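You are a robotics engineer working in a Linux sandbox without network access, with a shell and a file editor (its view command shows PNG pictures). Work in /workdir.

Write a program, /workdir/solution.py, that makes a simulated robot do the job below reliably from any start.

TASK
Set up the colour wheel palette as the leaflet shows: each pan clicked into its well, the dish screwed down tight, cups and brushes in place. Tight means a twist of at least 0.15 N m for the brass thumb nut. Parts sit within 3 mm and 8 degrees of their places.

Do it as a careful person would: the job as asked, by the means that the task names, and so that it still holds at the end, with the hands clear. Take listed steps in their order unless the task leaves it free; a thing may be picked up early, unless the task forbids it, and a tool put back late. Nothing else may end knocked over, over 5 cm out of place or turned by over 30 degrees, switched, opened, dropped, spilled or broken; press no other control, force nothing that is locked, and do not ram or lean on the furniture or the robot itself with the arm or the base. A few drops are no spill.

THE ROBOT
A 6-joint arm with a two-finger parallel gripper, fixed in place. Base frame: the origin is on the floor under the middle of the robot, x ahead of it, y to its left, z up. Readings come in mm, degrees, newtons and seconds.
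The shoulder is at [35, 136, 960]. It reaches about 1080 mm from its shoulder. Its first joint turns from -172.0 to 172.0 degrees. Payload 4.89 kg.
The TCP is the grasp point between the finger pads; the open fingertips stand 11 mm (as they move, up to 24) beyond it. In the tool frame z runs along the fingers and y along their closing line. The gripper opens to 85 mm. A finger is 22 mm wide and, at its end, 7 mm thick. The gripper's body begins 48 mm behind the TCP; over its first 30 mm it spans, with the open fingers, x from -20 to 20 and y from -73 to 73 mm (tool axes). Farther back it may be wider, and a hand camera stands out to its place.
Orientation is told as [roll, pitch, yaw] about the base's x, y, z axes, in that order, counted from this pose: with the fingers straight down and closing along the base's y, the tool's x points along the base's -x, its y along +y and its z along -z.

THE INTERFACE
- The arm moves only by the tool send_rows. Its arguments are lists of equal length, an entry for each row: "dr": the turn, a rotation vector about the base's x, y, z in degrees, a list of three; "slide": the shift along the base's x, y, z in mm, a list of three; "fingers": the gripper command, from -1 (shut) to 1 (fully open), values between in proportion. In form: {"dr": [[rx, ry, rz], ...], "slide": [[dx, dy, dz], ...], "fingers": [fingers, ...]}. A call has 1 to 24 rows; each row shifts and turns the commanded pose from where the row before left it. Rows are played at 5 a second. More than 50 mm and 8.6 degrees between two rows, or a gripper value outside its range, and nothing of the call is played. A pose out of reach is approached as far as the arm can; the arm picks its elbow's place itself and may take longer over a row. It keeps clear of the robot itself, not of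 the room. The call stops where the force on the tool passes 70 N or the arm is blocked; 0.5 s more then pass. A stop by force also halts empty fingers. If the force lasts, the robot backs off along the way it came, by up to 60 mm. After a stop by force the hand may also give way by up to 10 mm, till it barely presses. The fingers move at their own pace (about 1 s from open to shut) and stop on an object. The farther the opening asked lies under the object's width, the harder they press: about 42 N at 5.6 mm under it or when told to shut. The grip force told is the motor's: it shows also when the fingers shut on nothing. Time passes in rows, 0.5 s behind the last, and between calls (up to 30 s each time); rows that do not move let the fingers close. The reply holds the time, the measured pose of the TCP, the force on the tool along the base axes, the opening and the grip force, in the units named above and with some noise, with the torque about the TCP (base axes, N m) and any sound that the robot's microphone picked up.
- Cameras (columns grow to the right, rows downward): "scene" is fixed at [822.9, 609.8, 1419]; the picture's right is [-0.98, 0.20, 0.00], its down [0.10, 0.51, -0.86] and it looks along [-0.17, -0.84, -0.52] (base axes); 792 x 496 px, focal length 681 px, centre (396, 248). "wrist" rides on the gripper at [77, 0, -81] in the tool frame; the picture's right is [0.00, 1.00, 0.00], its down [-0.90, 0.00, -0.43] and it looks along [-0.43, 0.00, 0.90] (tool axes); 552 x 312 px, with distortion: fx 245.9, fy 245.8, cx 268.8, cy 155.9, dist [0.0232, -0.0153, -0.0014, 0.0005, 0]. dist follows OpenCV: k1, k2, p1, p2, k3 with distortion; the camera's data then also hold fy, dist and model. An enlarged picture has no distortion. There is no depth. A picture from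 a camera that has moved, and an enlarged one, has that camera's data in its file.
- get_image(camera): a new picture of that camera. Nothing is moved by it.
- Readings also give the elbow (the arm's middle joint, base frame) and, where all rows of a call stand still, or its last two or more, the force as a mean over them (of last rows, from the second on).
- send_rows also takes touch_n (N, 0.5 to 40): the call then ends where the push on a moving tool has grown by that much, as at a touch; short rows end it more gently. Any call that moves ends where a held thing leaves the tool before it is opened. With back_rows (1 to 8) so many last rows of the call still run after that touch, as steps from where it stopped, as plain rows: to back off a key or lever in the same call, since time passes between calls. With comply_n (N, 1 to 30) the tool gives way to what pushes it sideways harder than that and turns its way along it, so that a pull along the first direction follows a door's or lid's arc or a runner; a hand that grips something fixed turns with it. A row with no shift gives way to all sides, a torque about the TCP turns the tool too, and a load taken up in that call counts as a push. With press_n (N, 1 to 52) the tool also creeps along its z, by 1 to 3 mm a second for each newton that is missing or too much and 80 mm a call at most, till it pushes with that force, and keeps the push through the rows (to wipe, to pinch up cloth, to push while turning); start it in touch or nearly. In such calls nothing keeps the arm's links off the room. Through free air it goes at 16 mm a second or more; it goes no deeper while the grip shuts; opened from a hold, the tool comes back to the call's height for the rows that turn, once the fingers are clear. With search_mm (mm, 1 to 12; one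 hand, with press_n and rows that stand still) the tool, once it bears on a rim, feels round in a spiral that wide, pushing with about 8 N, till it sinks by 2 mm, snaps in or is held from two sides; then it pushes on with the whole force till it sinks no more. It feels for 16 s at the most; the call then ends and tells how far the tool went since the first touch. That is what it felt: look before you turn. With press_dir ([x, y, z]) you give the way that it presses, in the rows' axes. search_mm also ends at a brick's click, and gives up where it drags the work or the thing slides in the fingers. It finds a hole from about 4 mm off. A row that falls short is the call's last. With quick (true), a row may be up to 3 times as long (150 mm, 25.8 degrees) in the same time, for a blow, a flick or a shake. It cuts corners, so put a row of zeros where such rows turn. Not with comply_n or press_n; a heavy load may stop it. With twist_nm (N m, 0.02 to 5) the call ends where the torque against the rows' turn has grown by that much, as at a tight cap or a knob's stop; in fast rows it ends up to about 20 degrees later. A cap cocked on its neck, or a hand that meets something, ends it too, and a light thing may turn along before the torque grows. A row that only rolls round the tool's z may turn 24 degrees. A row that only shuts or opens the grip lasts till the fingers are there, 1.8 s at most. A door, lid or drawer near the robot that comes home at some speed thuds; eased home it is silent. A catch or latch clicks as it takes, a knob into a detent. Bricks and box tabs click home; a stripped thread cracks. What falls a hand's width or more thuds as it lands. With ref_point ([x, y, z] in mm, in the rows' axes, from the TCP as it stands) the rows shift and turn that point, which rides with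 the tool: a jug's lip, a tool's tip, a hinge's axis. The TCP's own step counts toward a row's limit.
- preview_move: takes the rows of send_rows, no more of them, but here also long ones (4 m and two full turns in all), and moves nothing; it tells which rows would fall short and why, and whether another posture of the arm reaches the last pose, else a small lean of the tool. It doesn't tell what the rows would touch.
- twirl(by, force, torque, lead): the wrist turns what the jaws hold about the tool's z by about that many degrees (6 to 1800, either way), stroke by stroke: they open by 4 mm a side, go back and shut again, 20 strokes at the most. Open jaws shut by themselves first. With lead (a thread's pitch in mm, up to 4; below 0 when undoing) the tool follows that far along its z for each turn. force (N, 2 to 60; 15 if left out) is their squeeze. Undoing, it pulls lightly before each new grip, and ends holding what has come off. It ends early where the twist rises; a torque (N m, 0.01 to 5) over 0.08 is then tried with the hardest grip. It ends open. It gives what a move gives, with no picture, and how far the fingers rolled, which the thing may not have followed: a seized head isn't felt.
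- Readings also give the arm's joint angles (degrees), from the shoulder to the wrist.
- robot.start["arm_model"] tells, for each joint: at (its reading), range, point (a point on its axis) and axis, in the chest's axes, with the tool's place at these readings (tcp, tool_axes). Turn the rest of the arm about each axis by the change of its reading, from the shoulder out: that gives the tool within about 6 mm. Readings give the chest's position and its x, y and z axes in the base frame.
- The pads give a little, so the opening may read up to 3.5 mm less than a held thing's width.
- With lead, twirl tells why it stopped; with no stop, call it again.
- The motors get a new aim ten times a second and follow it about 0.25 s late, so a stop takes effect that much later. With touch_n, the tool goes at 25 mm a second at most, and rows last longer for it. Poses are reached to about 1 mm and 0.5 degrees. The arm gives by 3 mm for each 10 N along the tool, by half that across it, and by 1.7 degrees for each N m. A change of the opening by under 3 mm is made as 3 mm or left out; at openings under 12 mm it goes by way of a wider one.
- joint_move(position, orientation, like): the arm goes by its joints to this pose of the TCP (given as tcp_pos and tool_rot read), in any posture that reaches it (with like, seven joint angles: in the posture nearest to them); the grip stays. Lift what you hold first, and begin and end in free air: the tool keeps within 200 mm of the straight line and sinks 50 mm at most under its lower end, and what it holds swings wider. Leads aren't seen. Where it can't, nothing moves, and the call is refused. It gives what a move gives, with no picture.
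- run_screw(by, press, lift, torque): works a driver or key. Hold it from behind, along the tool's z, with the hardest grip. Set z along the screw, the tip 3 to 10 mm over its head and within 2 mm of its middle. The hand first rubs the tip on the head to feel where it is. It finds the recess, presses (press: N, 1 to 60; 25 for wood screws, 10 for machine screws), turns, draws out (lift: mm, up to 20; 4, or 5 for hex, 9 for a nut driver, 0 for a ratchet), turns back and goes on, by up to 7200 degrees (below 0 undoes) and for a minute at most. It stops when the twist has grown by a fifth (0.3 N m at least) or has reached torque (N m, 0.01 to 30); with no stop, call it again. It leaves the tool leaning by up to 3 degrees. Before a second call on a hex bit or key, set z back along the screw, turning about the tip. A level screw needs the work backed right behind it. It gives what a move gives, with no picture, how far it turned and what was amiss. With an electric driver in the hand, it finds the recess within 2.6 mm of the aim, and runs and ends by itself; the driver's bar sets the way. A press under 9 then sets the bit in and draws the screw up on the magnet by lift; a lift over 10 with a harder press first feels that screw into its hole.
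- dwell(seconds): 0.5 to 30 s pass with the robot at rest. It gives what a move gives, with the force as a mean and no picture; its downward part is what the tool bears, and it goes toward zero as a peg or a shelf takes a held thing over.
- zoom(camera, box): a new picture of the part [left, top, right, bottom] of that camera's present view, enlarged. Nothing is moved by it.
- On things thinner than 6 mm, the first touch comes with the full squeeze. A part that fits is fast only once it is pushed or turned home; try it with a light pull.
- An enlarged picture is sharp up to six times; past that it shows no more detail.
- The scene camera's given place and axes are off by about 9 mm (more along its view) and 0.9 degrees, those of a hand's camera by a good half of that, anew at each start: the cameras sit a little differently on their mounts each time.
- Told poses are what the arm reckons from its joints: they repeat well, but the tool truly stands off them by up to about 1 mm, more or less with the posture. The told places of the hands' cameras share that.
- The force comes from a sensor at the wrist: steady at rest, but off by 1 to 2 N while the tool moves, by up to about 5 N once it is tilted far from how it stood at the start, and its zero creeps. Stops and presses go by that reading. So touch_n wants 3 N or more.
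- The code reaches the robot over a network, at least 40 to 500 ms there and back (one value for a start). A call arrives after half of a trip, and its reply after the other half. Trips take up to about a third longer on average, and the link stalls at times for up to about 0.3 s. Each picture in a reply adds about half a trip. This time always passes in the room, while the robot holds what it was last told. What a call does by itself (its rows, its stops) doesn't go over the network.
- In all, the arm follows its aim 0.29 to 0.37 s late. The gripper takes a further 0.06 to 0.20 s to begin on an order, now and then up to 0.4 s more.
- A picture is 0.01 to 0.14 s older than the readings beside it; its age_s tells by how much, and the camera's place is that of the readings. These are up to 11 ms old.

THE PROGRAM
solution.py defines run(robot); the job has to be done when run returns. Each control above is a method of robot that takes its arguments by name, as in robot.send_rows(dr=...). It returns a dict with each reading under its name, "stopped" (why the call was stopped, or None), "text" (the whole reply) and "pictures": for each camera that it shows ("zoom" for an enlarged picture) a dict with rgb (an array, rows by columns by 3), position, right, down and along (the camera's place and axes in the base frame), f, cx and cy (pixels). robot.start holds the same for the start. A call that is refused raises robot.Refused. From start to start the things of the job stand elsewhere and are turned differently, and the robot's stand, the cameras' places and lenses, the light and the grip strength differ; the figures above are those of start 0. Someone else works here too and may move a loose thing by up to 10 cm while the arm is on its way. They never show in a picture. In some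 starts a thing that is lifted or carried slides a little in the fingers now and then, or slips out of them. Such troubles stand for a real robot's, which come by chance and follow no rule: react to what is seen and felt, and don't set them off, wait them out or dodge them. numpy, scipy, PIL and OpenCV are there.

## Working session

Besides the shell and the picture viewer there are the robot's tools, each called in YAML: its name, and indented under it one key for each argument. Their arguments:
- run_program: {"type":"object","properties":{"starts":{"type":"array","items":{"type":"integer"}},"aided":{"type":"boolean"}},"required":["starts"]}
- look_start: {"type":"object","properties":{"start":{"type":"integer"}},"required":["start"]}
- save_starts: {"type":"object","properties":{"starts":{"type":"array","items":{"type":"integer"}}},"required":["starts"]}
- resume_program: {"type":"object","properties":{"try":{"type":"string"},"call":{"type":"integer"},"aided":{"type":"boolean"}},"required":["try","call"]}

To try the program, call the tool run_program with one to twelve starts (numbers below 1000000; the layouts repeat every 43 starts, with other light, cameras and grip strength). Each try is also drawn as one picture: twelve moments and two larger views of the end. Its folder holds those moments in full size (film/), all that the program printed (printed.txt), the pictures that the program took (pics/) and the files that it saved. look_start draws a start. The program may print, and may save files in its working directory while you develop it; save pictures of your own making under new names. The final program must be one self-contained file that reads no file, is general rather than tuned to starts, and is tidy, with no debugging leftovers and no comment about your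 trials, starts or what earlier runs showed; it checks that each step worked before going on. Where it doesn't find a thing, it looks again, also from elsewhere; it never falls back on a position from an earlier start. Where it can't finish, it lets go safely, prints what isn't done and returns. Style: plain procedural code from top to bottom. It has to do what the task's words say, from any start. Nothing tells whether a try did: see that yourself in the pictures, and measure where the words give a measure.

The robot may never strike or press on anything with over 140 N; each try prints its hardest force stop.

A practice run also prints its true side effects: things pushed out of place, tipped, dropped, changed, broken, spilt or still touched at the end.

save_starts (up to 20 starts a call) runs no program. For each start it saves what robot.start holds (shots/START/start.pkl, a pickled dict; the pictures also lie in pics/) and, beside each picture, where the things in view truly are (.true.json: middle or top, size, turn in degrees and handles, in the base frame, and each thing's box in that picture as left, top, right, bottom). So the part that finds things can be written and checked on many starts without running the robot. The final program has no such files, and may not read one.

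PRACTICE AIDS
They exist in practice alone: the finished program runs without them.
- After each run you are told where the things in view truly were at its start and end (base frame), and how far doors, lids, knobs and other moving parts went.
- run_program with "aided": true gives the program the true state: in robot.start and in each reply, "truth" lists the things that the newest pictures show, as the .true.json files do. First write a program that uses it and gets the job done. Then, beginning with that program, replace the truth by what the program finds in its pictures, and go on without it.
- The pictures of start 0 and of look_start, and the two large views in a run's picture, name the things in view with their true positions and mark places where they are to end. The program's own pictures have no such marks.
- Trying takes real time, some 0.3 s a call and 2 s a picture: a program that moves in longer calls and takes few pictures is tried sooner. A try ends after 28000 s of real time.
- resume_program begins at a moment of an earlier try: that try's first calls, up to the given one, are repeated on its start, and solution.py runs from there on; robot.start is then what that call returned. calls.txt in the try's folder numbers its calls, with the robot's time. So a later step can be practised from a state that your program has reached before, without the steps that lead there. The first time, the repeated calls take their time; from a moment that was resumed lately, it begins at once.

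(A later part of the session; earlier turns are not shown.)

View /workdir/runs/029_start34/film.png

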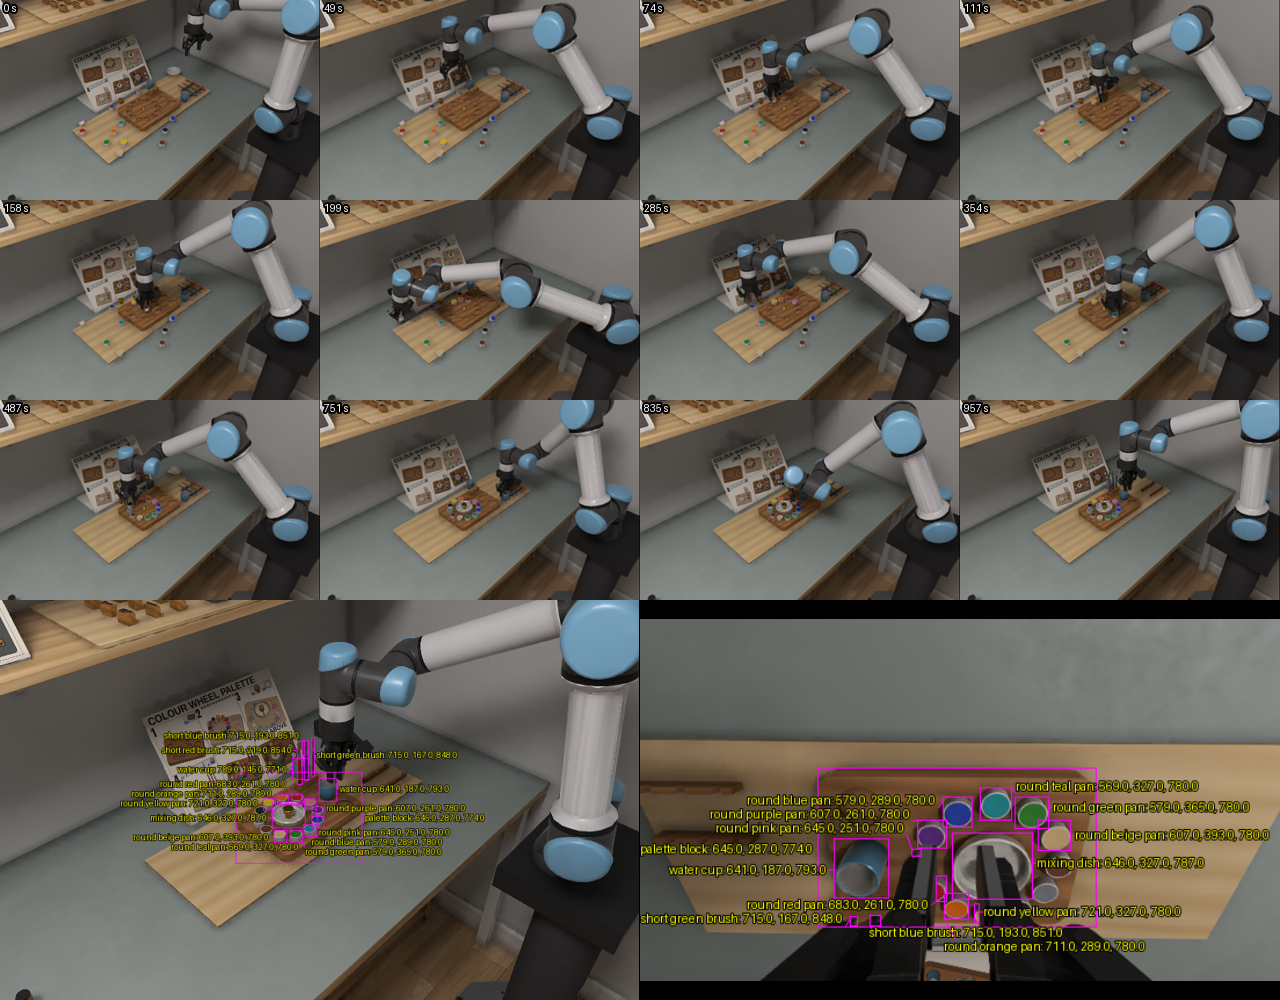

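```bash
cd /workdir && sed -n 420,900p solution.py
```

```text
        values = (values - values[mask].mean()) * mask
        fit, total, squares = (cv2.filter2D(a, -1, k.astype(np.float32), borderType=cv2.BORDER_CONSTANT)
                               for a, k in ((top, values), (top, mask), (top * top, mask)))
        spread = np.maximum(squares - total ** 2 / mask.sum(), 0.) + .005 * mask.sum()
        score = fit / np.sqrt(spread * (values ** 2).sum())
        score[points @ level(yaw + 90.) < 200.] = -1.
        at = np.unravel_index(score.argmax(), score.shape)
        if score[at] > best[0]:
            best = (score[at], points[at] * [1., 1., 0.], yaw)
    return best


def station_plan(points):
    """The board with the block on it, as the scene camera shows them."""
    values = .6 * (box_distance(points, BOARD) < 0) + .4 * (box_distance(points, BLOCK) < 5)
    return values, box_distance(points, (-410., 410., -200., 175.)) < 0


def block_plan(points):
    """The block's top within a band round its edge."""
    return 1. * (box_distance(points, BLOCK) < 0), abs(box_distance(points, BLOCK)) < 22.


def outline_edges(camera, search):
    """Pixels on the four sides of the block's top, and for each the number of its side."""
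    pixels, sides = [np.zeros((0, 2))], [np.zeros(0, int)]
    across = np.arange(-search - 3., search + 3.01, .25)
    eye = to_kit(camera.place)
    for side, limit in enumerate(BLOCK):
        axis = side // 2
        if eye[axis] * np.sign(limit) > abs(limit):
            continue
        local = np.full((300, len(across), 3), BLOCK_Z)
        local[..., axis] = limit + across
        local[..., 1 - axis] = np.linspace(-1, 1, 300)[:, None] * (BLOCK[3 - 2 * axis] - 24.)
        strip = sample(camera.image, project(camera, from_kit(local))).reshape(30, 10, -1, 3).mean(1) + 1.
        slope = gaussian_filter1d(strip, 2, axis=1, order=1)
        shading = (slope * unit(strip)).sum(2, keepdims=True) * unit(strip)
        red = gaussian_filter1d(redness(strip), 3, axis=1)
        before, after = (red[:, :-24], red[:, 24:])[::int(np.sign(limit))]
        strength = np.linalg.norm(slope - .75 * shading, axis=2)[:, 12:-12]
        at, height = peaks(strength * (before > .2) * (after < .27) * (before - after > .06), across[12:-12])
        good = height > .25
        local = local[:, 0].reshape(30, 10, 3).mean(1)
        local[:, axis] = limit + at
        pixels.append(project(camera, from_kit(local[good])))
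        sides.append(np.full(good.sum(), side))
    return np.concatenate(pixels), np.concatenate(sides)


def fit_block(views, calibrate=False, searches=(16., 8., 4., 2.)):
    """Fit the block's pose, and on request the camera's mounting, to the block's outline."""
    cameras = [view.told for view in views]
    free = [0, 1, 3, 4, 5, 6, 7, 8, 9] if calibrate else [0, 1, 3]
    state = np.r_[kit.origin, kit.yaw, arm.correction]
    before = state.copy()

    def misses(values):
        state[free] = values
        out = []
        for told, (pixels, sides) in zip(cameras, edges):
            local = (on_plane(corrected(told, state[4:]), pixels, UP * BLOCK_Z) - state[:3]) @ turn(UP * state[3])
            out.append(local[np.arange(len(sides)), sides // 2] - np.array(BLOCK)[sides])
        return np.concatenate(out)

    for search in searches:
        edges = [outline_edges(corrected(c, arm.correction), search) for c in cameras]
        sides = np.concatenate([s for _, s in edges])
        if len(sides) < 20:
            close = np.zeros(len(sides), bool)
            break
        fit = least_squares(misses, state[free], loss='cauchy', f_scale=search / 8.)
        close = abs(misses(fit.x)) < .6
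        kit.origin, kit.yaw, arm.correction = state[:3].copy(), state[3], state[4:].copy()
    if close.sum() > .55 * len(close) and min((close & (sides // 2 == axis)).sum() for axis in (0, 1)) > 15:
        return True
    kit.origin, kit.yaw, arm.correction = before[:3], before[3], before[4:]
    return False


def match_block(view):
    """Place the block roughly from one wide wrist picture."""
    tint = np.clip((redness(cv2.GaussianBlur(view.image, (0, 0), 1.)) - .19) / .08, 0., 1.)
    score, origin, yaw = match_plan(view, tint, BLOCK_Z, kit.origin, 280., 2.5, kit.yaw + np.arange(-20., 20.1, 2.),
                                    block_plan)
    if score > .35:
        kit.origin, kit.yaw = origin, yaw
    return score > .35


def balance_colours(view):
    """Set the wrist camera's colour gains by the block's wood."""
    patch = np.stack(np.meshgrid(np.arange(-70., 70., 3.), np.arange(-50., 50., 3.), [BLOCK_Z]), -1)[:, :, 0]
    gains = WOOD / np.nanmedian(sample(view.image, project(view, from_kit(patch))), axis=(0, 1))
    gains = np.clip(gains / gains[1], .85, 1.18)
    arm.gains = arm.gains * gains
    view.image *= gains


# ------------------------------------------------------------ seeing things

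def thing_at(kind, top, axis):
    """A thing by the middle of its top and the axis that points out of it."""
    return SimpleNamespace(kind=kind, top=np.array(top, float), axis=np.array(axis, float), support=0., doubt=np.inf)


def kind_of(name):
    return name if name in SHAPES else name.split()[-1]


def middle_of(thing):
    return thing.top - thing.axis * SHAPES[thing.kind].height / 2


def turned_over(thing):
    """The thing with its two ends exchanged."""
    return SimpleNamespace(**dict(vars(thing), top=2. * middle_of(thing) - thing.top, axis=-thing.axis))


def shows_ring(thing):
    """Whether the circle on a thing's top can be seen from above."""
    return bool(SHAPES[thing.kind].edge) and (thing.axis[2] > .6 or thing.kind == 'dish')


def spokes_of(axis, number):
    """Unit vectors spread evenly round an axis."""
    angles = np.linspace(0., 2. * np.pi, number, endpoint=False)
    return np.c_[np.cos(angles), np.sin(angles), 0. * angles] @ swing(UP, axis).T


def polar(view, thing, radii):
    """The colours on 72 spokes round a thing's top, a row for each spoke."""
    spokes = np.roll(spokes_of(thing.axis, 216), 1, 0)
    strip = sample(view.image, project(view, thing.top + spokes[:, None] * radii[:, None]))
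    return strip.reshape(72, 3, -1, 3).mean(1)


def top_edges(view, thing, search):
    """Pixels on the circle that marks the top of a pan, cup or dish."""
    radii = SHAPES[thing.kind].edge + np.arange(-search - 2., search + 2.01, .125)
    strip = polar(view, thing, radii)
    white = strip.min(2) / (strip.min(2).max(1, keepdims=True) + 20.)
    if thing.kind == 'dish':
        strength = gaussian_filter1d(white, 4., axis=1) - gaussian_filter1d(white, 12., axis=1)
    else:
        strength = 8. * gaussian_filter1d(white if thing.kind == 'pan' else -warmth(strip), 2., axis=1, order=1)
    at, height = peaks(strength[:, 16:-16], radii[16:-16])
    return project(view, thing.top + spokes_of(thing.axis, 72) * at[:, None])[height > .012]


def top_misses(view, thing, pixels):
    """How far pixels lie outside the circle on a thing's top."""
    reach = np.linalg.norm(on_plane(view, pixels, thing.top, thing.axis) - thing.top, axis=1)
    return reach - SHAPES[thing.kind].edge


def brassiness(image):
    """Over 1 for brass, and under 0.85 for wood."""
    red, green, blue = np.moveaxis(np.log(image + 4.), -1, 0)
    return np.minimum(red - .2, green) - blue


def blobs(view, kind):
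    """The outlines of the patches that have the colour of a kind's outside."""
    image = cv2.GaussianBlur(view.image, (0, 0), .8)
    red, green, blue = np.moveaxis(np.log(image + 4.), 2, 0)
    if kind == 'nut':
        mask = brassiness(image) > .72
    elif kind == 'pan':
        white = np.minimum(image.min(2), 255.).astype(np.uint8)
        around = cv2.medianBlur(white, 2 * min(int(view.f / 6.), 125) + 1)
        mask = (white > 1.25 * around + 3.) & (abs(red - blue) < .3)
    elif kind == 'cup':
        mask = np.minimum(blue, green + .25) - red > .45
    elif kind == 'red brush':
        mask = (red - np.maximum(green, blue) > .62) & (green - blue < .35)
    elif kind == 'green brush':
        mask = np.minimum(green - red, green - blue + .15) > .25
    else:
        mask = blue - np.maximum(red, green) > .38
    size = 2 * int(view.f / 250.) + 3
    mask = cv2.morphologyEx(mask.astype(np.uint8), cv2.MORPH_CLOSE, np.ones((size, size)))
    contours = cv2.findContours(mask, cv2.RETR_EXTERNAL, cv2.CHAIN_APPROX_NONE)[0]
    return [c[:, 0].astype(np.float32) for c in contours if cv2.contourArea(c) > 150.]


def within(view, pixels, margin=1.5):
    """Which pixels lie inside a picture."""
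    return ((pixels > margin) & (pixels < np.array(view.image.shape[1::-1]) - 1. - margin)).all(-1)


def patch_edges(view, thing, search):
    """Pixels round the patch of a thing's colour that lies where the thing is expected."""
    height = SHAPES[thing.kind].height
    spine = project(view, thing.top - np.linspace(.1, .9, 9)[:, None] * height * thing.axis)
    near = (search + 6.) * view.f / np.linalg.norm(thing.top - view.place)
    pixels, best = np.zeros((0, 2)), 0.
    for blob in blobs(view, thing.kind):
        score = sum(np.clip(near + cv2.pointPolygonTest(blob, tuple(p), True), 0., near) for p in spine)
        if score > best:
            pixels, best = blob[within(view, blob)], score
    return pixels[::len(pixels) // 160 + 1]


def face_of(view, thing):
    """The ring (depth, radius) round the end face that a thing shows, as a list of one or none."""
    parts, facing = SHAPES[thing.kind].parts, unit(view.place - middle_of(thing)) @ thing.axis
    return [] if thing.kind in BRUSHES or abs(facing) < .3 else parts[0][:1] if facing > 0. else parts[-1][-1:]


def outline_of(view, thing):
    """Pixels on a thing's expected silhouette and round its end face, with their outward normals."""
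    spokes = spokes_of(thing.axis, 48)
    parts = [part for part in (*SHAPES[thing.kind].parts, face_of(view, thing)) if part]
    hulls = [cv2.convexHull(project(view, np.concatenate([thing.top - depth * thing.axis + radius * spokes
                                                          for depth, radius in part])).astype(np.float32))[:, 0]
             for part in parts]
    pixels, normals = [], []
    for part, hull in zip(parts, hulls):
        sides = np.roll(hull, -1, 0) - hull
        ends = np.cumsum(np.linalg.norm(sides, axis=1))
        along = np.arange(160) * ends[-1] / 160.
        at = np.searchsorted(ends, along)
        tangents = unit(sides[at])
        points = hull[at] + sides[at] - (ends[at] - along)[:, None] * tangents
        inside = np.array([max(cv2.pointPolygonTest(other, tuple(point), True) for other in hulls) for point in points])
        keep = inside > 1. if len(part) == 1 else inside < .5
        pixels.append(points[keep])
        normals.append(tangents[keep, ::-1] * [1., -1.])
    return np.concatenate(pixels), np.concatenate(normals)


def silhouette_edges(view, thing, search):
    """Pixels near the expected outline where a brush's hue ends or, for other things, any colour changes."""
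    points, normals = outline_of(view, thing)
    scale = view.f / np.linalg.norm(middle_of(thing) - view.place)
    offsets, tangents = np.arange(-search - 2., search + 2.01, .125), normals[:, ::-1] * [-1., 1.]
    lines = points[:, None] + scale * normals[:, None] * offsets[:, None]
    strip = np.mean([sample(view.image, lines + scale * step * tangents[:, None]) for step in (-.5, 0., .5)], 0)
    strip, offsets = gaussian_filter1d(strip, 2., axis=1), offsets[16:-16]
    if thing.kind in BRUSHES:
        hue = strip @ HUES[thing.kind]
        inside, outside = hue[:, 6:-26], hue[:, 26:-6]
        strength = -np.gradient(hue, axis=1)[:, 16:-16] * (inside > 0.) * (outside < .3 * inside)
    else:
        slope = np.gradient(np.log(strip + 8.), axis=1)[:, 16:-16]
        strength = 20. * np.linalg.norm(slope - .6 * slope.mean(2, keepdims=True), axis=2)
        shifts = np.stack(np.meshgrid(offsets[::2], offsets[::2]), -1).reshape(-1, 2)
        moved = normals @ shifts[np.hypot(*shifts.T) <= search].T
        votes = np.take_along_axis(np.tanh(np.nan_to_num(strength)), np.rint((moved + search) * 8.).astype(int), 1)
        strength *= np.exp(-(offsets - moved[:, votes.sum(0).argmax(), None]) ** 2)
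    at, height = peaks(strength, offsets)
    return (points + scale * at[:, None] * normals)[height > .25]


def silhouette_misses(view, thing, pixels):
    """How far the pixels' rays pass outside a thing, or outside its end face if that is nearer."""
    sight, parts = rays(view, pixels), SHAPES[thing.kind].parts
    slant = sight @ thing.axis
    along = unit(thing.axis + 1e-6 - slant[:, None] * sight)
    offset = view.place - thing.top
    ahead, aside = along @ offset, abs(np.cross(sight, along) @ offset)
    angles = np.radians(np.arange(0., 181., 5.))
    lean = np.sqrt(np.maximum(1. - slant ** 2, 0.))[:, None] * np.cos(angles)
    reach = ahead[:, None] * np.cos(angles) + aside[:, None] * np.sin(angles)

    def outside(part):
        return (reach - np.max([radius * np.sqrt(1. - lean ** 2) - depth * lean for depth, radius in part], 0)).max(1)

    misses, face = np.min([outside(part) for part in parts], 0), face_of(view, thing)
    rim = outside(face) if face else misses
    return np.where(abs(rim) < abs(misses), rim, misses)


def free_moves(axis):
    """All shifts, and the turns that tilt an axis, as rows of (shift, turn)."""
    return np.r_[np.eye(6)[:3], np.c_[np.zeros((2, 3)), swing(UP, axis).T[:2]]]


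def fit_thing(views, thing, moves, searches=(3., 1.5, 1.), find=None):
    """Fit a thing to pictures by the given moves. Its support is the share of its edge that fits."""
    shape = SHAPES[thing.kind]
    find = find or (top_edges if shape.edge else silhouette_edges)
    miss, slack = (top_misses, shape.slack) if find is top_edges else (silhouette_misses, .8)

    def placed(values):
        change = values @ moves
        return thing_at(thing.kind, thing.top + change[:3], turn(change[3:]) @ thing.axis)

    def misses(values):
        guess = placed(values)
        return np.concatenate([miss(v, guess, e) for v, e in zip(views, edges)] + [.01 * values])

    values = np.zeros(len(moves))
    for search in searches:
        guess = placed(values)
        edges = [find(view, guess, search) for view in views]
        if min(map(len, edges)) < 15:
            return guess
        values = least_squares(misses, values, loss='cauchy', f_scale=search / 4., max_nfev=25, xtol=1e-3).x
    found = placed(values)
    found.support = min(np.exp(-(miss(view, found, pixels) / slack) ** 2).sum()
                        / (72 if find is top_edges else len(outline_of(view, found)[0]))
                        for view, pixels in zip(views, edges))
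    return found


def ellipses(view, kind):
    """Guesses at pans, cups or dishes, from the ellipses of their size in a picture."""
    shape, guesses = SHAPES[kind], []
    tint = -warmth(view.image) if kind == 'cup' else np.log(view.image.min(2) + 20.)
    tint = cv2.GaussianBlur(tint, (0, 0), .6 * max(1., view.f / 600.))
    for limit in np.arange(.1, .7, .08) if kind == 'cup' else np.arange(5.5, 3.6, -.09):
        for contour in cv2.findContours((tint < limit).astype(np.uint8), cv2.RETR_LIST, cv2.CHAIN_APPROX_NONE)[0]:
            if len(contour) < 40 or cv2.contourArea(contour) < .88 * cv2.contourArea(cv2.convexHull(contour)):
                continue
            ray = unit(rays(view, contour[:, 0]).mean(0))
            if ray[2] > -.3:
                continue
            distance = (BOARD_Z + shape.height + 10. - view.place[2]) / ray[2]
            across = swing(UP, -ray)[:, :2]
            flat = (on_plane(view, contour[:, 0], view.place + ray * distance, ray) - view.place) @ across
            middle, sizes, angle = cv2.fitEllipse(flat.astype(np.float32))
            small, large = np.array(sizes) / 2 + .5 * distance / view.f
            if not (.7 < large / shape.edge < 1.4 and small > .35 * large):
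                continue
            top, axis = ray * distance + across @ middle, UP
            if kind != 'dish':
                top *= shape.edge / large
                sideways = across @ level(angle)[:2] * np.sqrt(max(1. - (small / large) ** 2, 0.))
                axis = unit(-ray * small / large + sideways * np.sign(sideways[2]))
            if all(np.linalg.norm(view.place + top - g.top) > .3 * shape.edge for g in guesses):
                guesses.append(thing_at(kind, view.place + top, axis))
    return guesses


def holes(view):
    """Guesses at the dish, from the dark round spots that can be the hole in its floor."""
    white = cv2.GaussianBlur(np.minimum(view.image.min(2), 255.), (0, 0), .8).astype(np.uint8)
    dark = white < .62 * cv2.medianBlur(white, 2 * min(int(view.f / 14.), 125) + 1)
    guesses = []
    for contour in cv2.findContours(dark.astype(np.uint8), cv2.RETR_LIST, cv2.CHAIN_APPROX_NONE)[0]:
        flat = on_plane(view, contour[:, 0], UP * (BOARD_Z + 4.))
        radii = np.linalg.norm(flat - flat.mean(0), axis=1)
        if len(contour) > 10 and 2.5 < radii.mean() < 6. and radii.std() < .2 * radii.mean():
            guesses.append(thing_at('dish', flat.mean(0) + UP * (SHAPES['dish'].height - 4.), UP))
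    return guesses


def paint_of(view, pan, tolerance):
    """The name of the pan with this paint in a white rim, if there is one."""
    inside = polar(view, pan, np.linspace(3., 11., 9)).reshape(-1, 3)
    ring = polar(view, pan, np.linspace(13.8, 15.3, 7))
    if not np.isfinite(ring).all():
        return None
    white = np.median(ring[np.arange(len(ring)), ring.min(2).argmax(1)], axis=0) + .1
    paint = np.median(inside, axis=0)
    errors = np.linalg.norm(np.array(list(PAINTS.values())) - paint / white, axis=1)
    even = np.percentile(abs(inside - paint).max(1), 70) < .2 * white[1]
    if errors.min() < tolerance and abs(warmth(white)) < .35 and even:
        return list(PAINTS)[errors.argmin()]
    return None


def name_of(view, thing, tolerance):
    """What the top of a pan, cup or dish shows it to be. None if it shows no paint, or no cup's pale inside."""
    if thing.kind == 'pan':
        return paint_of(view, thing, tolerance)
    inside = np.nan_to_num(warmth(polar(view, thing, np.linspace(3., 17., 8))))
    return None if thing.kind == 'cup' and not -.5 < np.median(inside) < .3 else thing.kind


def laid_out(view, pixels, height):
    """The points that pixels show, if these are at a height over the highest surface that lies under them."""
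    for floor in (BLOCK_Z, BOARD_Z, TABLE_Z):
        points = on_plane(view, pixels, UP * (floor + height))
        if floor_under((points.min(0) + points.max(0)) / 2) >= floor:
            break
    return points


def nut_guess(view, blob):
    """The nut, if this patch of brass can be it and has no pan's white rim."""
    flat = laid_out(view, blob, 18.)
    sight = flat.mean(0) - view.place
    scale = view.f / (sight @ view.axes[:, 2])
    if not 400. < cv2.contourArea(flat[:, :2].astype(np.float32)) * -unit(sight)[2] < 1400.:
        return None
    outside = cv2.fillPoly(np.ones(view.image.shape[:2], np.uint8), [blob.astype(np.int32)], 0)
    if np.percentile(brassiness(view.image[outside == 0]), 75) < .92:
        return None
    away = cv2.distanceTransform(outside, cv2.DIST_L2, 3) / scale
    rim, beyond = (np.percentile(view.image.min(2)[(away > a) & (away < b)], 70) for a, b in ((0., 1.5), (3., 6.)))
    return None if rim > 1.15 * beyond else thing_at('nut', flat.mean(0) + UP * 9., UP)


def brush_guess(view, blob, kind):
    """A lying brush, if this patch can be its handle and ferrule and bristles follow at one end."""
    flat = on_plane(view, blob, UP * (BOARD_Z + 12.))
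    axis = np.linalg.svd(flat - flat.mean(0), full_matrices=False)[2][0]
    along, across = flat @ axis, flat @ np.cross(UP, axis)
    if not (80. < np.ptp(along) < 130. and np.ptp(across) < 24.):
        return None
    middle = flat.mean(0) + axis * ((along.min() + along.max()) / 2 - along.mean())
    for way in (axis, -axis):
        beyond = np.array([[8., 12., 16., 20., 24.], [30., 31.5, 33., 34.5, 36.]]) + 50.
        points = middle + beyond[..., None] * way * np.ptp(along) / 100.
        ferrule, bristles = np.median(redness(sample(view.image, project(view, points))), axis=1)
        if bristles > .33 and bristles - ferrule > .18:
            return thing_at(kind, middle + 50. * way, way)
    return None


def on_station(thing):
    """Whether a thing can really be there, and isn't a print on the leaflet."""
    middle = to_kit(middle_of(thing), station)
    return (TABLE_Z - 15. < middle[2] < HOLDER_Z + 35. and box_distance(middle, TABLE) < 0.
            and leaflet_distance(to_kit(thing.top, station)) > -6.)


def whole_blobs(view, kind):
    """The patches that lie wholly in a picture and below the camera."""
    return [blob for blob in blobs(view, kind) if within(view, blob).all() and rays(view, blob)[:, 2].max() < -.3]


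def spot(view, kind):
    """The things of a kind in a picture, as (name, thing); a cup has no name of its own."""
    found = []
    if not SHAPES[kind].edge:
        for blob in whole_blobs(view, kind):
            found.append((kind, nut_guess(view, blob) if kind == 'nut' else brush_guess(view, blob, kind)))
        return [(name, thing) for name, thing in found if thing and on_station(thing)]
    for guess in ellipses(view, kind) + (holes(view) if kind == 'dish' else []):
        if not (on_station(guess) and name_of(view, guess, .3)):
            continue
        thing = fit_thing([view], guess, free_moves(guess.axis), (8., 4., 2., 1.5) if kind == 'dish' else (2., 1.))
        name = name_of(view, thing, .2)
        if name and thing.support > (.65 if kind == 'pan' else .5) and on_station(thing):
            found.append((name, thing))
    return sorted(found, key=lambda pair: -pair[1].support)


# -------------------------------------------------------- room for the hand

def hand_balls(opening):
    """Balls (x, y, z, radius) in the tool frame that fill the hand."""
    tip, half = fingertip(opening), opening / 2
    finger = [(x, half + y, tip, 0.) for x in (-11., -4., 4., 11.) for y in (0., 7.)]
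    finger += [(x, half + 3.7, tip - back, 3.7) for x in (-7.3, 0., 7.3) for back in (3.7, 10., 17.)]
    finger += [(x, half + 8., tip - back, 7.) for x in (-6., 6.) for back in (26., 36.)]
    finger += [(0., half + 18., tip - 48., 13.5), (0., half + 22., tip - 62., 13.5),
               (0., 43. + opening / 8.5, -68., 20.), (0., 18., -68., 20.)]
    body = [(0., 0., z, 43.) for z in (-110., -150., -190.)] + [(0., 0., -WRIST_TO_TCP, 62.)]
    body += [(0., 0., tip - back, 7.) for back in (34., 48., 62.)]
    body += [(83., 0., -94., 26.), (58., 0., -112., 14.), (-55., 0., -95., 22.), (-55., 0., -122., 22.)]
    return np.r_[finger, np.array(finger) * [1., -1., 1., 1.], body]


def as_balls(points):
    return np.pad(points, ((0, 0), (0, 1)))


def skin(thing):
    """Points on a thing's edges and along its axis, as balls of no size."""
    shape = SHAPES[thing.kind]
    rings = [ring for part in shape.parts for ring in part]
    rings += [(depth, 0.) for depth in np.linspace(-shape.above, shape.height, 6)]
    points = [thing.top - depth * thing.axis + radius * spokes_of(thing.axis, 16) for depth, radius in rings]
    return as_balls(np.concatenate(points))


def cylinders_of(thing):
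    """The cylinders that fill a thing. The dish is a floor and a wall, all else is solid."""
    shape = SHAPES[thing.kind]
    top, height = thing.top + shape.above * thing.axis, shape.height + shape.above
    if thing.kind != 'dish':
        return [Cylinder(top, thing.axis, shape.radius, height)]
    return [Cylinder(top - DISH_DEPTH * thing.axis, thing.axis, shape.radius, height - DISH_DEPTH),
            Cylinder(top, thing.axis, shape.radius, height, bore=shape.radius - GRASPS['dish'].width)]
```

```bash
cd /workdir && sed -n 900,1330p solution.py
```

```text
def obstacles(without=None):
    """The cylinders of the stud, the known things and the tall ones that may still be there."""
    present = [thing for name, thing in (*things.items(), *unsure.items()) if name != without]
    return [Cylinder(from_kit([*STUD, STUD_Z]), UP, 4., STUD_Z - BLOCK_Z)] + sum(map(cylinders_of, present), [])


def room(poses, balls, cylinders):
    """The least distance, over the poses, of balls that ride with the tool from each obstacle.

    The first three are the surfaces that things rest on: the table, the board and the block's top."""
    points = np.array([place + balls[:, :3] @ axes.T for place, axes in poses])
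    fixed, local, z = to_kit(points, station), to_kit(points), points[..., 2]
    boxes = [(fixed, BOARD, BOARD_Z), (local, BLOCK, BLOCK_Z), (local, BLOCK, BLOCK_Z - 10.), (local, HOLDER, HOLDER_Z)]
    boxes += [(fixed, bar, RACK_Z) for bar in RACK]
    apart = [z - TABLE_Z] + [corner_distance(box_distance(p, box), z - top) for p, box, top in boxes]
    apart += [leaflet_distance(fixed), wall_distance(fixed)]
    for top, axis, radius, height, bore in cylinders:
        above = (points - top) @ axis
        aside = np.linalg.norm(points - top - above[..., None] * axis, axis=-1)
        apart.append(corner_distance(np.maximum(aside - radius, bore - aside), np.maximum(above, -above - height)))
    return (np.array(apart) - balls[:, 3]).min((1, 2))


def crowding(apart):
    """A cost for the room that a pose leaves; endless where the hand would touch."""
    if apart.min() < .8:
        return np.inf
    return (np.maximum(2.5 - apart[:3], 0.) ** 2).sum() + .3 * (np.maximum(10. - apart[3:], 0.) ** 2).sum()


def effort(axes):
    """A cost for turning the hand from where it is to these axes."""
    return np.degrees(np.arccos(np.clip((np.sum(axes * hand_pose()[1]) - 1.) / 2, -1., 1.))) / 50.


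def plan_route(*goal):
    """Poses on a way to a tool pose that clears everything: up, across and down, nearer the shoulder if need be."""
    balls = hand_balls(arm.reading['width'])
    if arm.load is not None:
        balls = np.r_[balls, skin(arm.load)]
    now, cylinders, route, most = hand_pose(), obstacles(), None, 0.

    def raised(pose, lift, pull):
        place, axes = pose
        lowest = (balls[:, :3] @ axes[2] - balls[:, 3]).min()
        inward = unit((arm.shoulder - place) * [1., 1., 0.])
        return np.r_[place[:2], max(place[2], CLEAR_Z + lift - lowest)] + pull * inward, axes

    for pull in (0., 80., 160., -80.):
        for lift in np.arange(0., 200., 28. if pull else 14.):
            stops = [raised(now, lift, pull), raised(goal, lift, pull)]
            if pull:
                stops = [raised(now, lift / 2, 0.), *stops, raised(goal, lift / 2, 0.)]
            poses = [pose for leg in zip(stops, stops[1:]) for pose in path_between(*leg, 15.)]
            links = min(min(p.room - 5., ARM_REACH + 15. - p.stretch) for p in (posture(*pose) for pose in poses))
            spare = min(links, room(poses, balls, cylinders).min(), 10.) if links > most else links
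            if spare > most + .5:
                route, most = [now, *stops, goal], spare
            if most >= 9.:
                break
        if most > 4.:
            break
    return route


def cheapest(choices, extra_cost):
    """The choice (cost, place, axes, ...) with a clear way that costs least with its extra cost, if there is one."""
    best, least = None, np.inf
    for choice in sorted(choices, key=lambda c: c[0]):
        if choice[0] >= least:
            break
        total = choice[0] + extra_cost(*choice[1:])
        if total < least and plan_route(*choice[1:3]):
            best, least = choice[1:], total
    return best


def travel(place, axes, rest=0):
    """Go to a pose over everything that stands between."""
    route, step = plan_route(place, axes), 45. if arm.load is None else 30.
    if route is None:
        raise Trouble('there is no clear way')
    poses = route[:1]
    for start, end in zip(route, route[1:]):
        if np.linalg.norm(end[0] - start[0]) > .01 or not np.allclose(start[1], end[1]):
            poses += path_between(start, end, step)[1:]
    stopped = follow(poses, max(rest, len(poses) == 1))
    if arm.load is not None:
        check_hold()
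    if stopped and np.linalg.norm(hand_pose()[0] - place) > 5.:
        raise Trouble(stopped)


# ----------------------------------------------------------------- looking

def off_sight(view, point, others):
    """How far other points lie from the line of sight to a point."""
    return np.linalg.norm(np.cross(others - view.place, unit(point - view.place)), axis=-1)


def note(view):
    """Enter what a picture shows into the list of things. Cups are alike, so a new one is only numbered."""
    seen = [(name, thing) for kind in SHAPES for name, thing in spot(view, kind) if name not in done]
    if 'dish' in done:
        seen = [(name, thing) for name, thing in seen if name not in PAINTS or gap(thing.top, things['dish'].top) > 40.]
    pans = [thing for _, thing in seen if thing.kind == 'pan'] + [t for t in things.values() if t.kind == 'pan']
    for name, thing in seen:
        mistakes = (pans if name == 'nut' else []) + ([load_pose()] if arm.load else [])
        if any(off_sight(view, thing.top, other.top) < 14. for other in mistakes):
            continue
        if name == 'cup':
            known = [cup for cup in things if things[cup].kind == 'cup' and gap(things[cup].top, thing.top) < 30.]
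            name = known[0] if known else f'{next(numbers)} cup'
        sight, old = thing.top - view.place, things.get(name)
        if name in done or name == arm.load_name or name in BRUSHES and old and old.axis[2] > .9:
            continue
        thing.doubt = np.linalg.norm(sight) ** 3 / sight[2] ** 2 / view.f
        moved = old is not None and gap(old.top, thing.top) > 20.
        if moved and any(n == name and gap(old.top, t.top) < 20. for n, t in seen):
            continue
        if old is None or thing.doubt < old.doubt or (moved and unit(sight)[2] < -.7):
            things[name] = thing


def toppled(view, kind):
    """Guesses at toppled pans or cups: patches of their outer colour that nothing known accounts for."""
    shape, (place, axes), guesses = SHAPES[kind], hand_pose(), []
    hand = hand_balls(arm.reading['width'])
    for blob in whole_blobs(view, kind):
        flat = laid_out(view, cv2.convexHull(blob)[:, 0], (shape.radius + shape.height / 2) / 2)
        middle = (flat.min(0) + flat.max(0)) / 2
        area = cv2.contourArea(flat[:, :2].astype(np.float32)) * unit(view.place - middle)[2]
        guess = thing_at(kind, middle - UP * shape.height / 2, -UP)
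        on_hand = (off_sight(view, middle, place + hand[:, :3] @ axes.T) < hand[:, 3] + 4.)[hand[:, 2] > -70.].any()
        known = any(off_sight(view, middle, middle_of(t)) < SHAPES[t.kind].radius + 4. for t in things.values())
        if .3 < area / (2. * shape.radius * shape.height) < 2.4 and on_station(guess) and not (on_hand or known):
            guesses.append(guess)
    return guesses


def is_known(name):
    """Whether a thing has been seen. A cup that is wanted gets the place of a numbered one."""
    spare = [cup for cup in things if cup not in HOMES]
    if name in CUPS and name not in things and spare:
        things[name] = things.pop(min(spare, key=lambda cup: gap(things[cup].top, from_kit(HOMES[name]))))
    return name in things


def tiles():
    """The wrist camera's view in four overlapping enlargements, and whole."""
    size = wrist_camera(*hand_pose()).size
    return [snap(pixel=size * [u, v], zoom=1.7) for v in (0., 1.) for u in (0., 1.)] + [snap()]


def look_from(x, y, z, heading=0., tilt=0., frame=kit):
    """Bring the wrist camera as near to a place of the kit's frame as the arm reaches."""
    axes, eye = hand_axes(frame.yaw + 90. + heading, tilt), from_kit([x, y, z], frame)
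    outward = unit((eye - arm.shoulder) * [1., 1., 0.])
    for back in sorted(np.arange(-200., 300., 10.), key=abs):
        place = eye - back * outward - axes @ CAMERA_PLACE
        roomy = reachable(place, axes) and room([(place, axes)], hand_balls(85.), obstacles()).min() > 20.
        if roomy and plan_route(place, axes):
            travel(place, axes, rest=2)
            return True
    return False


def find_block(calibrate=False):
    """Find where the block stands; on request look at it from all round to calibrate the wrist camera."""
    for x, y in ((0., -70.), (0., -160.), (120., -100.), (-120., -100.)):
        if not look_from(x, y, 1010., 0., -15.):
            continue
        whole = snap()
        if calibrate:
            balance_colours(whole)
        if not match_block(whole):
            continue
        views = tiles()[:4]
        if calibrate:
            for eye in ((20., -80., 930., 0., 0.), (-110., -30., 950., -80., 0.), (-60., 60., 960., -130., -5.),
                        (60., 60., 960., 160., 0.), (110., -30., 950., 80., 0.)):
                views += tiles()[:4] if look_from(*eye) else []
        if fit_block(views, calibrate):
            for name in done:
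                things[name] = at_home(name)
            return [corrected(view.told, arm.correction) for view in views]
    raise Trouble('the block is not to be found')


def at_home(name):
    """A thing as it stands in its place."""
    thing = thing_at(kind_of(name), from_kit(HOMES[name]), UP)
    thing.doubt = 0.
    return thing


def scan(near=None):
    """Look over the table from place to place, first round a point if one is given, and yield each one's views."""
    eyes = [(280., 40., 0.), (290., -200., 0.), (0., 40., 0.), (-300., 70., 0.), (-280., -130., 0.),
            (-280., -330., 0.), (0., -310., 0.)]
    eyes += [(x, y, h) for h, y in ((170., 170.), (170., -120.)) for x in (-400., -150., 100., 350.)]
    eyes += [(x, y, h) for y in (-280., -40., 150.)
             for x, h in ((-420., -60.), (-380., 90.), (400., -90.), (200., 70.))]
    if near is not None:
        local = to_kit(near, station)
        eyes = [(*(local - 70. * level(90. + h))[:2], h) for h in (0., 120., -120.)] + sorted(
            eyes, key=lambda eye: gap(eye[:2] + 80. * level(90. + eye[2])[:2], local))
    for x, y, heading in eyes:
        views = tiles() if look_from(x, y, 1000., heading, frame=station) else []
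        for view in views:
            note(view)
        yield views


def view_of(thing, earlier=(), facing=None):
    """Go where the wrist camera sees a thing well, and from another side than the earlier views did."""
    shape, middle = SHAPES[thing.kind], middle_of(thing)
    distance = 165. + 1.2 * max(shape.radius, shape.above)
    if facing is None:
        facing = unit(thing.axis + UP) if shows_ring(thing) else UP
    balls, cylinders, choices = hand_balls(arm.reading['width']), obstacles(), []
    others = [c for c in cylinders if all(np.linalg.norm(c.top - own.top) > 1. for own in cylinders_of(thing))]
    for heading in np.arange(0., 360., 20.) + bearing(-hand_pose()[1][:, 0]):
        for tilt in range(-45, 50, 10):
            axes = hand_axes(heading, tilt + 5.)
            sight = axes @ [-.29, 0., .957]
            cost = effort(axes)
            if thing.kind in BRUSHES:
                cost += 12. * abs(sight @ thing.axis) + abs(tilt) / 15. + 4. * abs(axes[:, 1] @ thing.axis)
            else:
                cost += abs(angle_between(-sight, facing) - 17.) / 8.
            for view in earlier:
                apart = np.cross(sight - unit(middle - view.place), thing.axis if thing.kind in BRUSHES else sight)
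                cost += 30. * max(.55 - np.linalg.norm(apart), 0.)
            place = middle - distance * sight - axes @ CAMERA_PLACE
            choices += [(cost + further / 25., place - further * sight, axes) for further in (0., 50.)]

    def hindrance(place, axes):
        if not reachable(place, axes) or room([(place, axes)], balls, cylinders).min() < 20.:
            return np.inf
        eye = place + axes @ CAMERA_PLACE
        line = np.linspace(middle + unit(eye - middle) * 12., eye, 30)
        line += thing.axis * shape.height * .4 * shows_ring(thing)
        return .3 * max(12. - room(UNMOVED, as_balls(line), others)[2:].min(), 0.)

    pose = cheapest(choices, hindrance)
    if pose is None:
        raise Trouble('it can\'t be seen from anywhere in reach')
    travel(*pose, rest=2)


def close_up(thing):
    """An enlarged picture that a thing nearly fills."""
    shape = SHAPES[thing.kind]
    return snap(middle_of(thing), 2. * shape.radius + shape.height * .6 + 2. * shape.above + 22.)


def standing(view, thing):
    """The thing as it stands upright on the flat surface under it, if that is what a picture shows."""
    shape = SHAPES[thing.kind]
    upright = fit_thing([view], thing_at(thing.kind, thing.top, UP), np.eye(6)[:3])
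    floor = floor_under(upright.top)
    if thing.kind != 'dish' and any(gap(to_kit(upright.top), HOMES[n]) < 4. for n in HOMES if kind_of(n) == thing.kind):
        floor = WELL_Z
    overhangs = abs(box_distance(to_kit(upright.top, station), BOARD)) < shape.radius
    if upright.support < max(.93 * thing.support, .6) or abs(upright.top[2] - floor - shape.height) > 3. or overhangs:
        return None
    upright.top = on_plane(view, project(view, upright.top), UP * (floor + shape.height))
    return upright


def fit_from_two(views, thing):
    """The best fit of a thing to two pictures, whichever way it leans."""
    shape, axes = SHAPES[thing.kind], [thing.axis]
    rough, fine, pivot = patch_edges, silhouette_edges, shape.height / 2
    searches = (8., 4.) if shape.edge else (24., 8., 4.)
    if shows_ring(thing):
        axes += [UP, turn(180. * unit(thing.top - views[0].place)) @ thing.axis]
        rough, fine, pivot = top_edges, top_edges, 0.
    elif shape.edge:
        axes += [UP] + [turn(tilt * level(heading)) @ UP for tilt in (45., 90.) for heading in range(0, 360, 40)]
        rough = silhouette_edges
    elif thing.kind == 'nut':
        axes += [UP, -UP] + [turn(75. * level(heading)) @ UP for heading in range(0, 360, 60)]
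    starts = [thing_at(thing.kind, thing.top + pivot * (axis - thing.axis), axis) for axis in axes]
    starts = [fit_thing(views, start, free_moves(start.axis), searches, rough) for start in starts]
    fits = [fit_thing(views, start, free_moves(start.axis), (2., 1.), fine) for start in starts]
    best = max(fits, key=lambda fit: fit.support)
    if best.axis[2] < .9 or fine is silhouette_edges:
        best.top[2] -= min(room(UNMOVED, skin(best), [])[:2].min(), 0.)
    return best


def shifts_across(view):
    """The shifts square to a camera's sight, as rows of (shift, turn)."""
    return np.pad(view.axes.T[:2], ((0, 0), (0, 3)))


def tell_ends(thing):
    """A toppled pan or cup with its top at the end that has the ring. None if it is upright after all."""
    if thing.axis @ (3. * UP + unit(arm.shoulder - thing.top)) < 0.:
        thing = turned_over(thing)
    view_of(thing, facing=unit(thing.axis + .8 * UP))
    view = close_up(thing)
    ring = fit_thing([view], thing, shifts_across(view), (3., 1.5, 1.))
    thing = thing if name_of(view, ring, .4) else turned_over(thing)
    return None if thing.axis[2] > .9 else thing


def measure(name, again=True):
    """Measure a thing from close by where it was last seen. None if it isn't there."""
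    kind = kind_of(name)
    view_of(things[name])
    expected = things[name]
    note(snap(zoom=1.3))
    thing = things[name]
    if gap(thing.top, expected.top) > 25.:
        view_of(thing)
    views = [close_up(thing)]
    if shows_ring(thing):
        seen = [t for n, t in spot(views[0], kind) if n in (name, 'cup') and gap(t.top, thing.top) < 30.]
        thing = seen[0] if seen else fit_thing(views, thing, free_moves(thing.axis), (6., 3., 1.5, 1.))
        if thing.support < .4 or name_of(views[0], thing, .25) not in (name, 'cup'):
            return None
        upright = standing(views[0], thing)
        if upright:
            return upright
    elif kind != 'pan' and len(patch_edges(views[0], thing, 8.)) == 0:
        return None
    fits, least = [], .22 if kind in BRUSHES else .35 if shows_ring(thing) else .5
    while len(views) < 3 and not any(fit.support > least + (.16 if thing.axis[2] > .6 else .3) for fit in fits):
        if fits and fits[0].support < .6 * least:
            break
        view_of(thing, views)
        views.append(close_up(thing))
        fits += [fit_from_two([view, views[-1]], thing) for view in views[:-1]]
    found = max(fits, key=lambda fit: fit.support)
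    if found.support < least:
        return None
    if again and not SHAPES[kind].edge and angle_between(found.axis, thing.axis) > 20.:
        found.doubt, things[name] = 0., found
        return measure(name, again=False)
    return tell_ends(found) if SHAPES[kind].edge and not shows_ring(thing) else found


def leads(name):
    """Note one place after another where a thing may be: where it was last, and where a search shows it."""
    last, ruled_out = things[name].top if is_known(name) else None, []
    if last is not None:
        yield
    for views in scan(last):
        if is_known(name):
            yield
        elif kind_of(name) in ('pan', 'cup'):
            guesses = [guess for view in views for guess in toppled(view, kind_of(name))]
            for guess in sorted(guesses, key=lambda guess: gap(guess.top, kit.origin if last is None else last)):
                if all(gap(guess.top, place) > 25. for place in ruled_out):
                    ruled_out.append(guess.top)
                    things[name] = guess
                    yield


def inspect(name):
    """Find a thing, from elsewhere if it isn't where it was, and measure how it lies."""
    for _ in leads(name):
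        thing = measure(name)
        if thing:
            thing.doubt = 0.
            things[name] = thing
            unsure.pop(name, None)
            return thing
        thing = things.pop(name)
        if thing.top[2] > CLEAR_Z:
            unsure[name] = thing
    raise Trouble('it is not to be found')


# ------------------------------------------------------ taking and placing

def plan_grasp(name, tried):
    """The best way to take a thing, unlike those tried: the tool's place, axes, lean and opening."""
    thing = things[name]
    grasp = GRASPS[thing.kind]
    frame, tip = swing(UP, thing.axis), fingertip(grasp.width)
    first = bearing(thing.axis if thing.axis[2] < .99 else -hand_pose()[1][:, 0])
    choices = []
    for heading in first + np.arange(0., 360., 15.):
        for lean in grasp.leans:
            axes = frame @ hand_axes(heading, lean)
            tilt = angle_between(axes[:, 2], -UP)
            if tilt > 52.:
                continue
            cost = effort(axes) + .08 * tilt + 25. * abs(axes[2, 1]) * (lean != 0)
            cost += .3 * abs(lean - (60 if thing.kind in BRUSHES else 0)) + 30. * (lean not in grasp.direct)
            for depth, x, y, back, extra in grasp.grips:
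                place = thing.top - depth * thing.axis - axes @ [x, y, tip - back]
                extra += 8. * sum(abs(axes[:, 1] @ a[:, 1]) > .85 and gap(place, p) < 14. for p, a in tried)
                choices += [(cost + extra + 15. * i, place, axes, lean, opening)
                            for i, opening in enumerate(grasp.openings)]
    own_floor = cylinders_of(thing)[:1] if name == 'dish' else []
    cylinders = obstacles(name) + own_floor
    hands = {opening: hand_balls(opening) for opening in (*grasp.openings, grasp.width)}

    def hindrance(place, axes, _, opening):
        hover = place - 30. * axes[:, 2]
        poses = [(p, axes) for p in (place, (place + hover) / 2, hover, hover + 20. * UP, hover + 45. * UP)]
        if not all(reachable(*pose) for pose in (poses[0], poses[-1], (place + 65. * UP, axes))):
            return np.inf
        apart = np.minimum(room(poses, hands[opening], cylinders), room(poses[:1], hands[grasp.width], cylinders))
        return crowding(apart[:-1] if own_floor and apart[-1] > .8 else apart)

    plan = cheapest(choices, hindrance)
    if plan is None:
        raise Hemmed('the hand has no way to it')
    return plan


def check_hold():
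    """Make sure that the load is between the fingers; their pads give a little."""
    width = GRASPS[arm.load.kind].width
    if not max(width - 4.2, width / 2) < arm.reading['width'] < width + 3.5:
        raise Trouble('it is not in the fingers')


def load_pose():
    """The load as it is in the room."""
    place, axes = hand_pose()
    return thing_at(arm.load.kind, place + axes @ arm.load.top, axes @ arm.load.axis)
```

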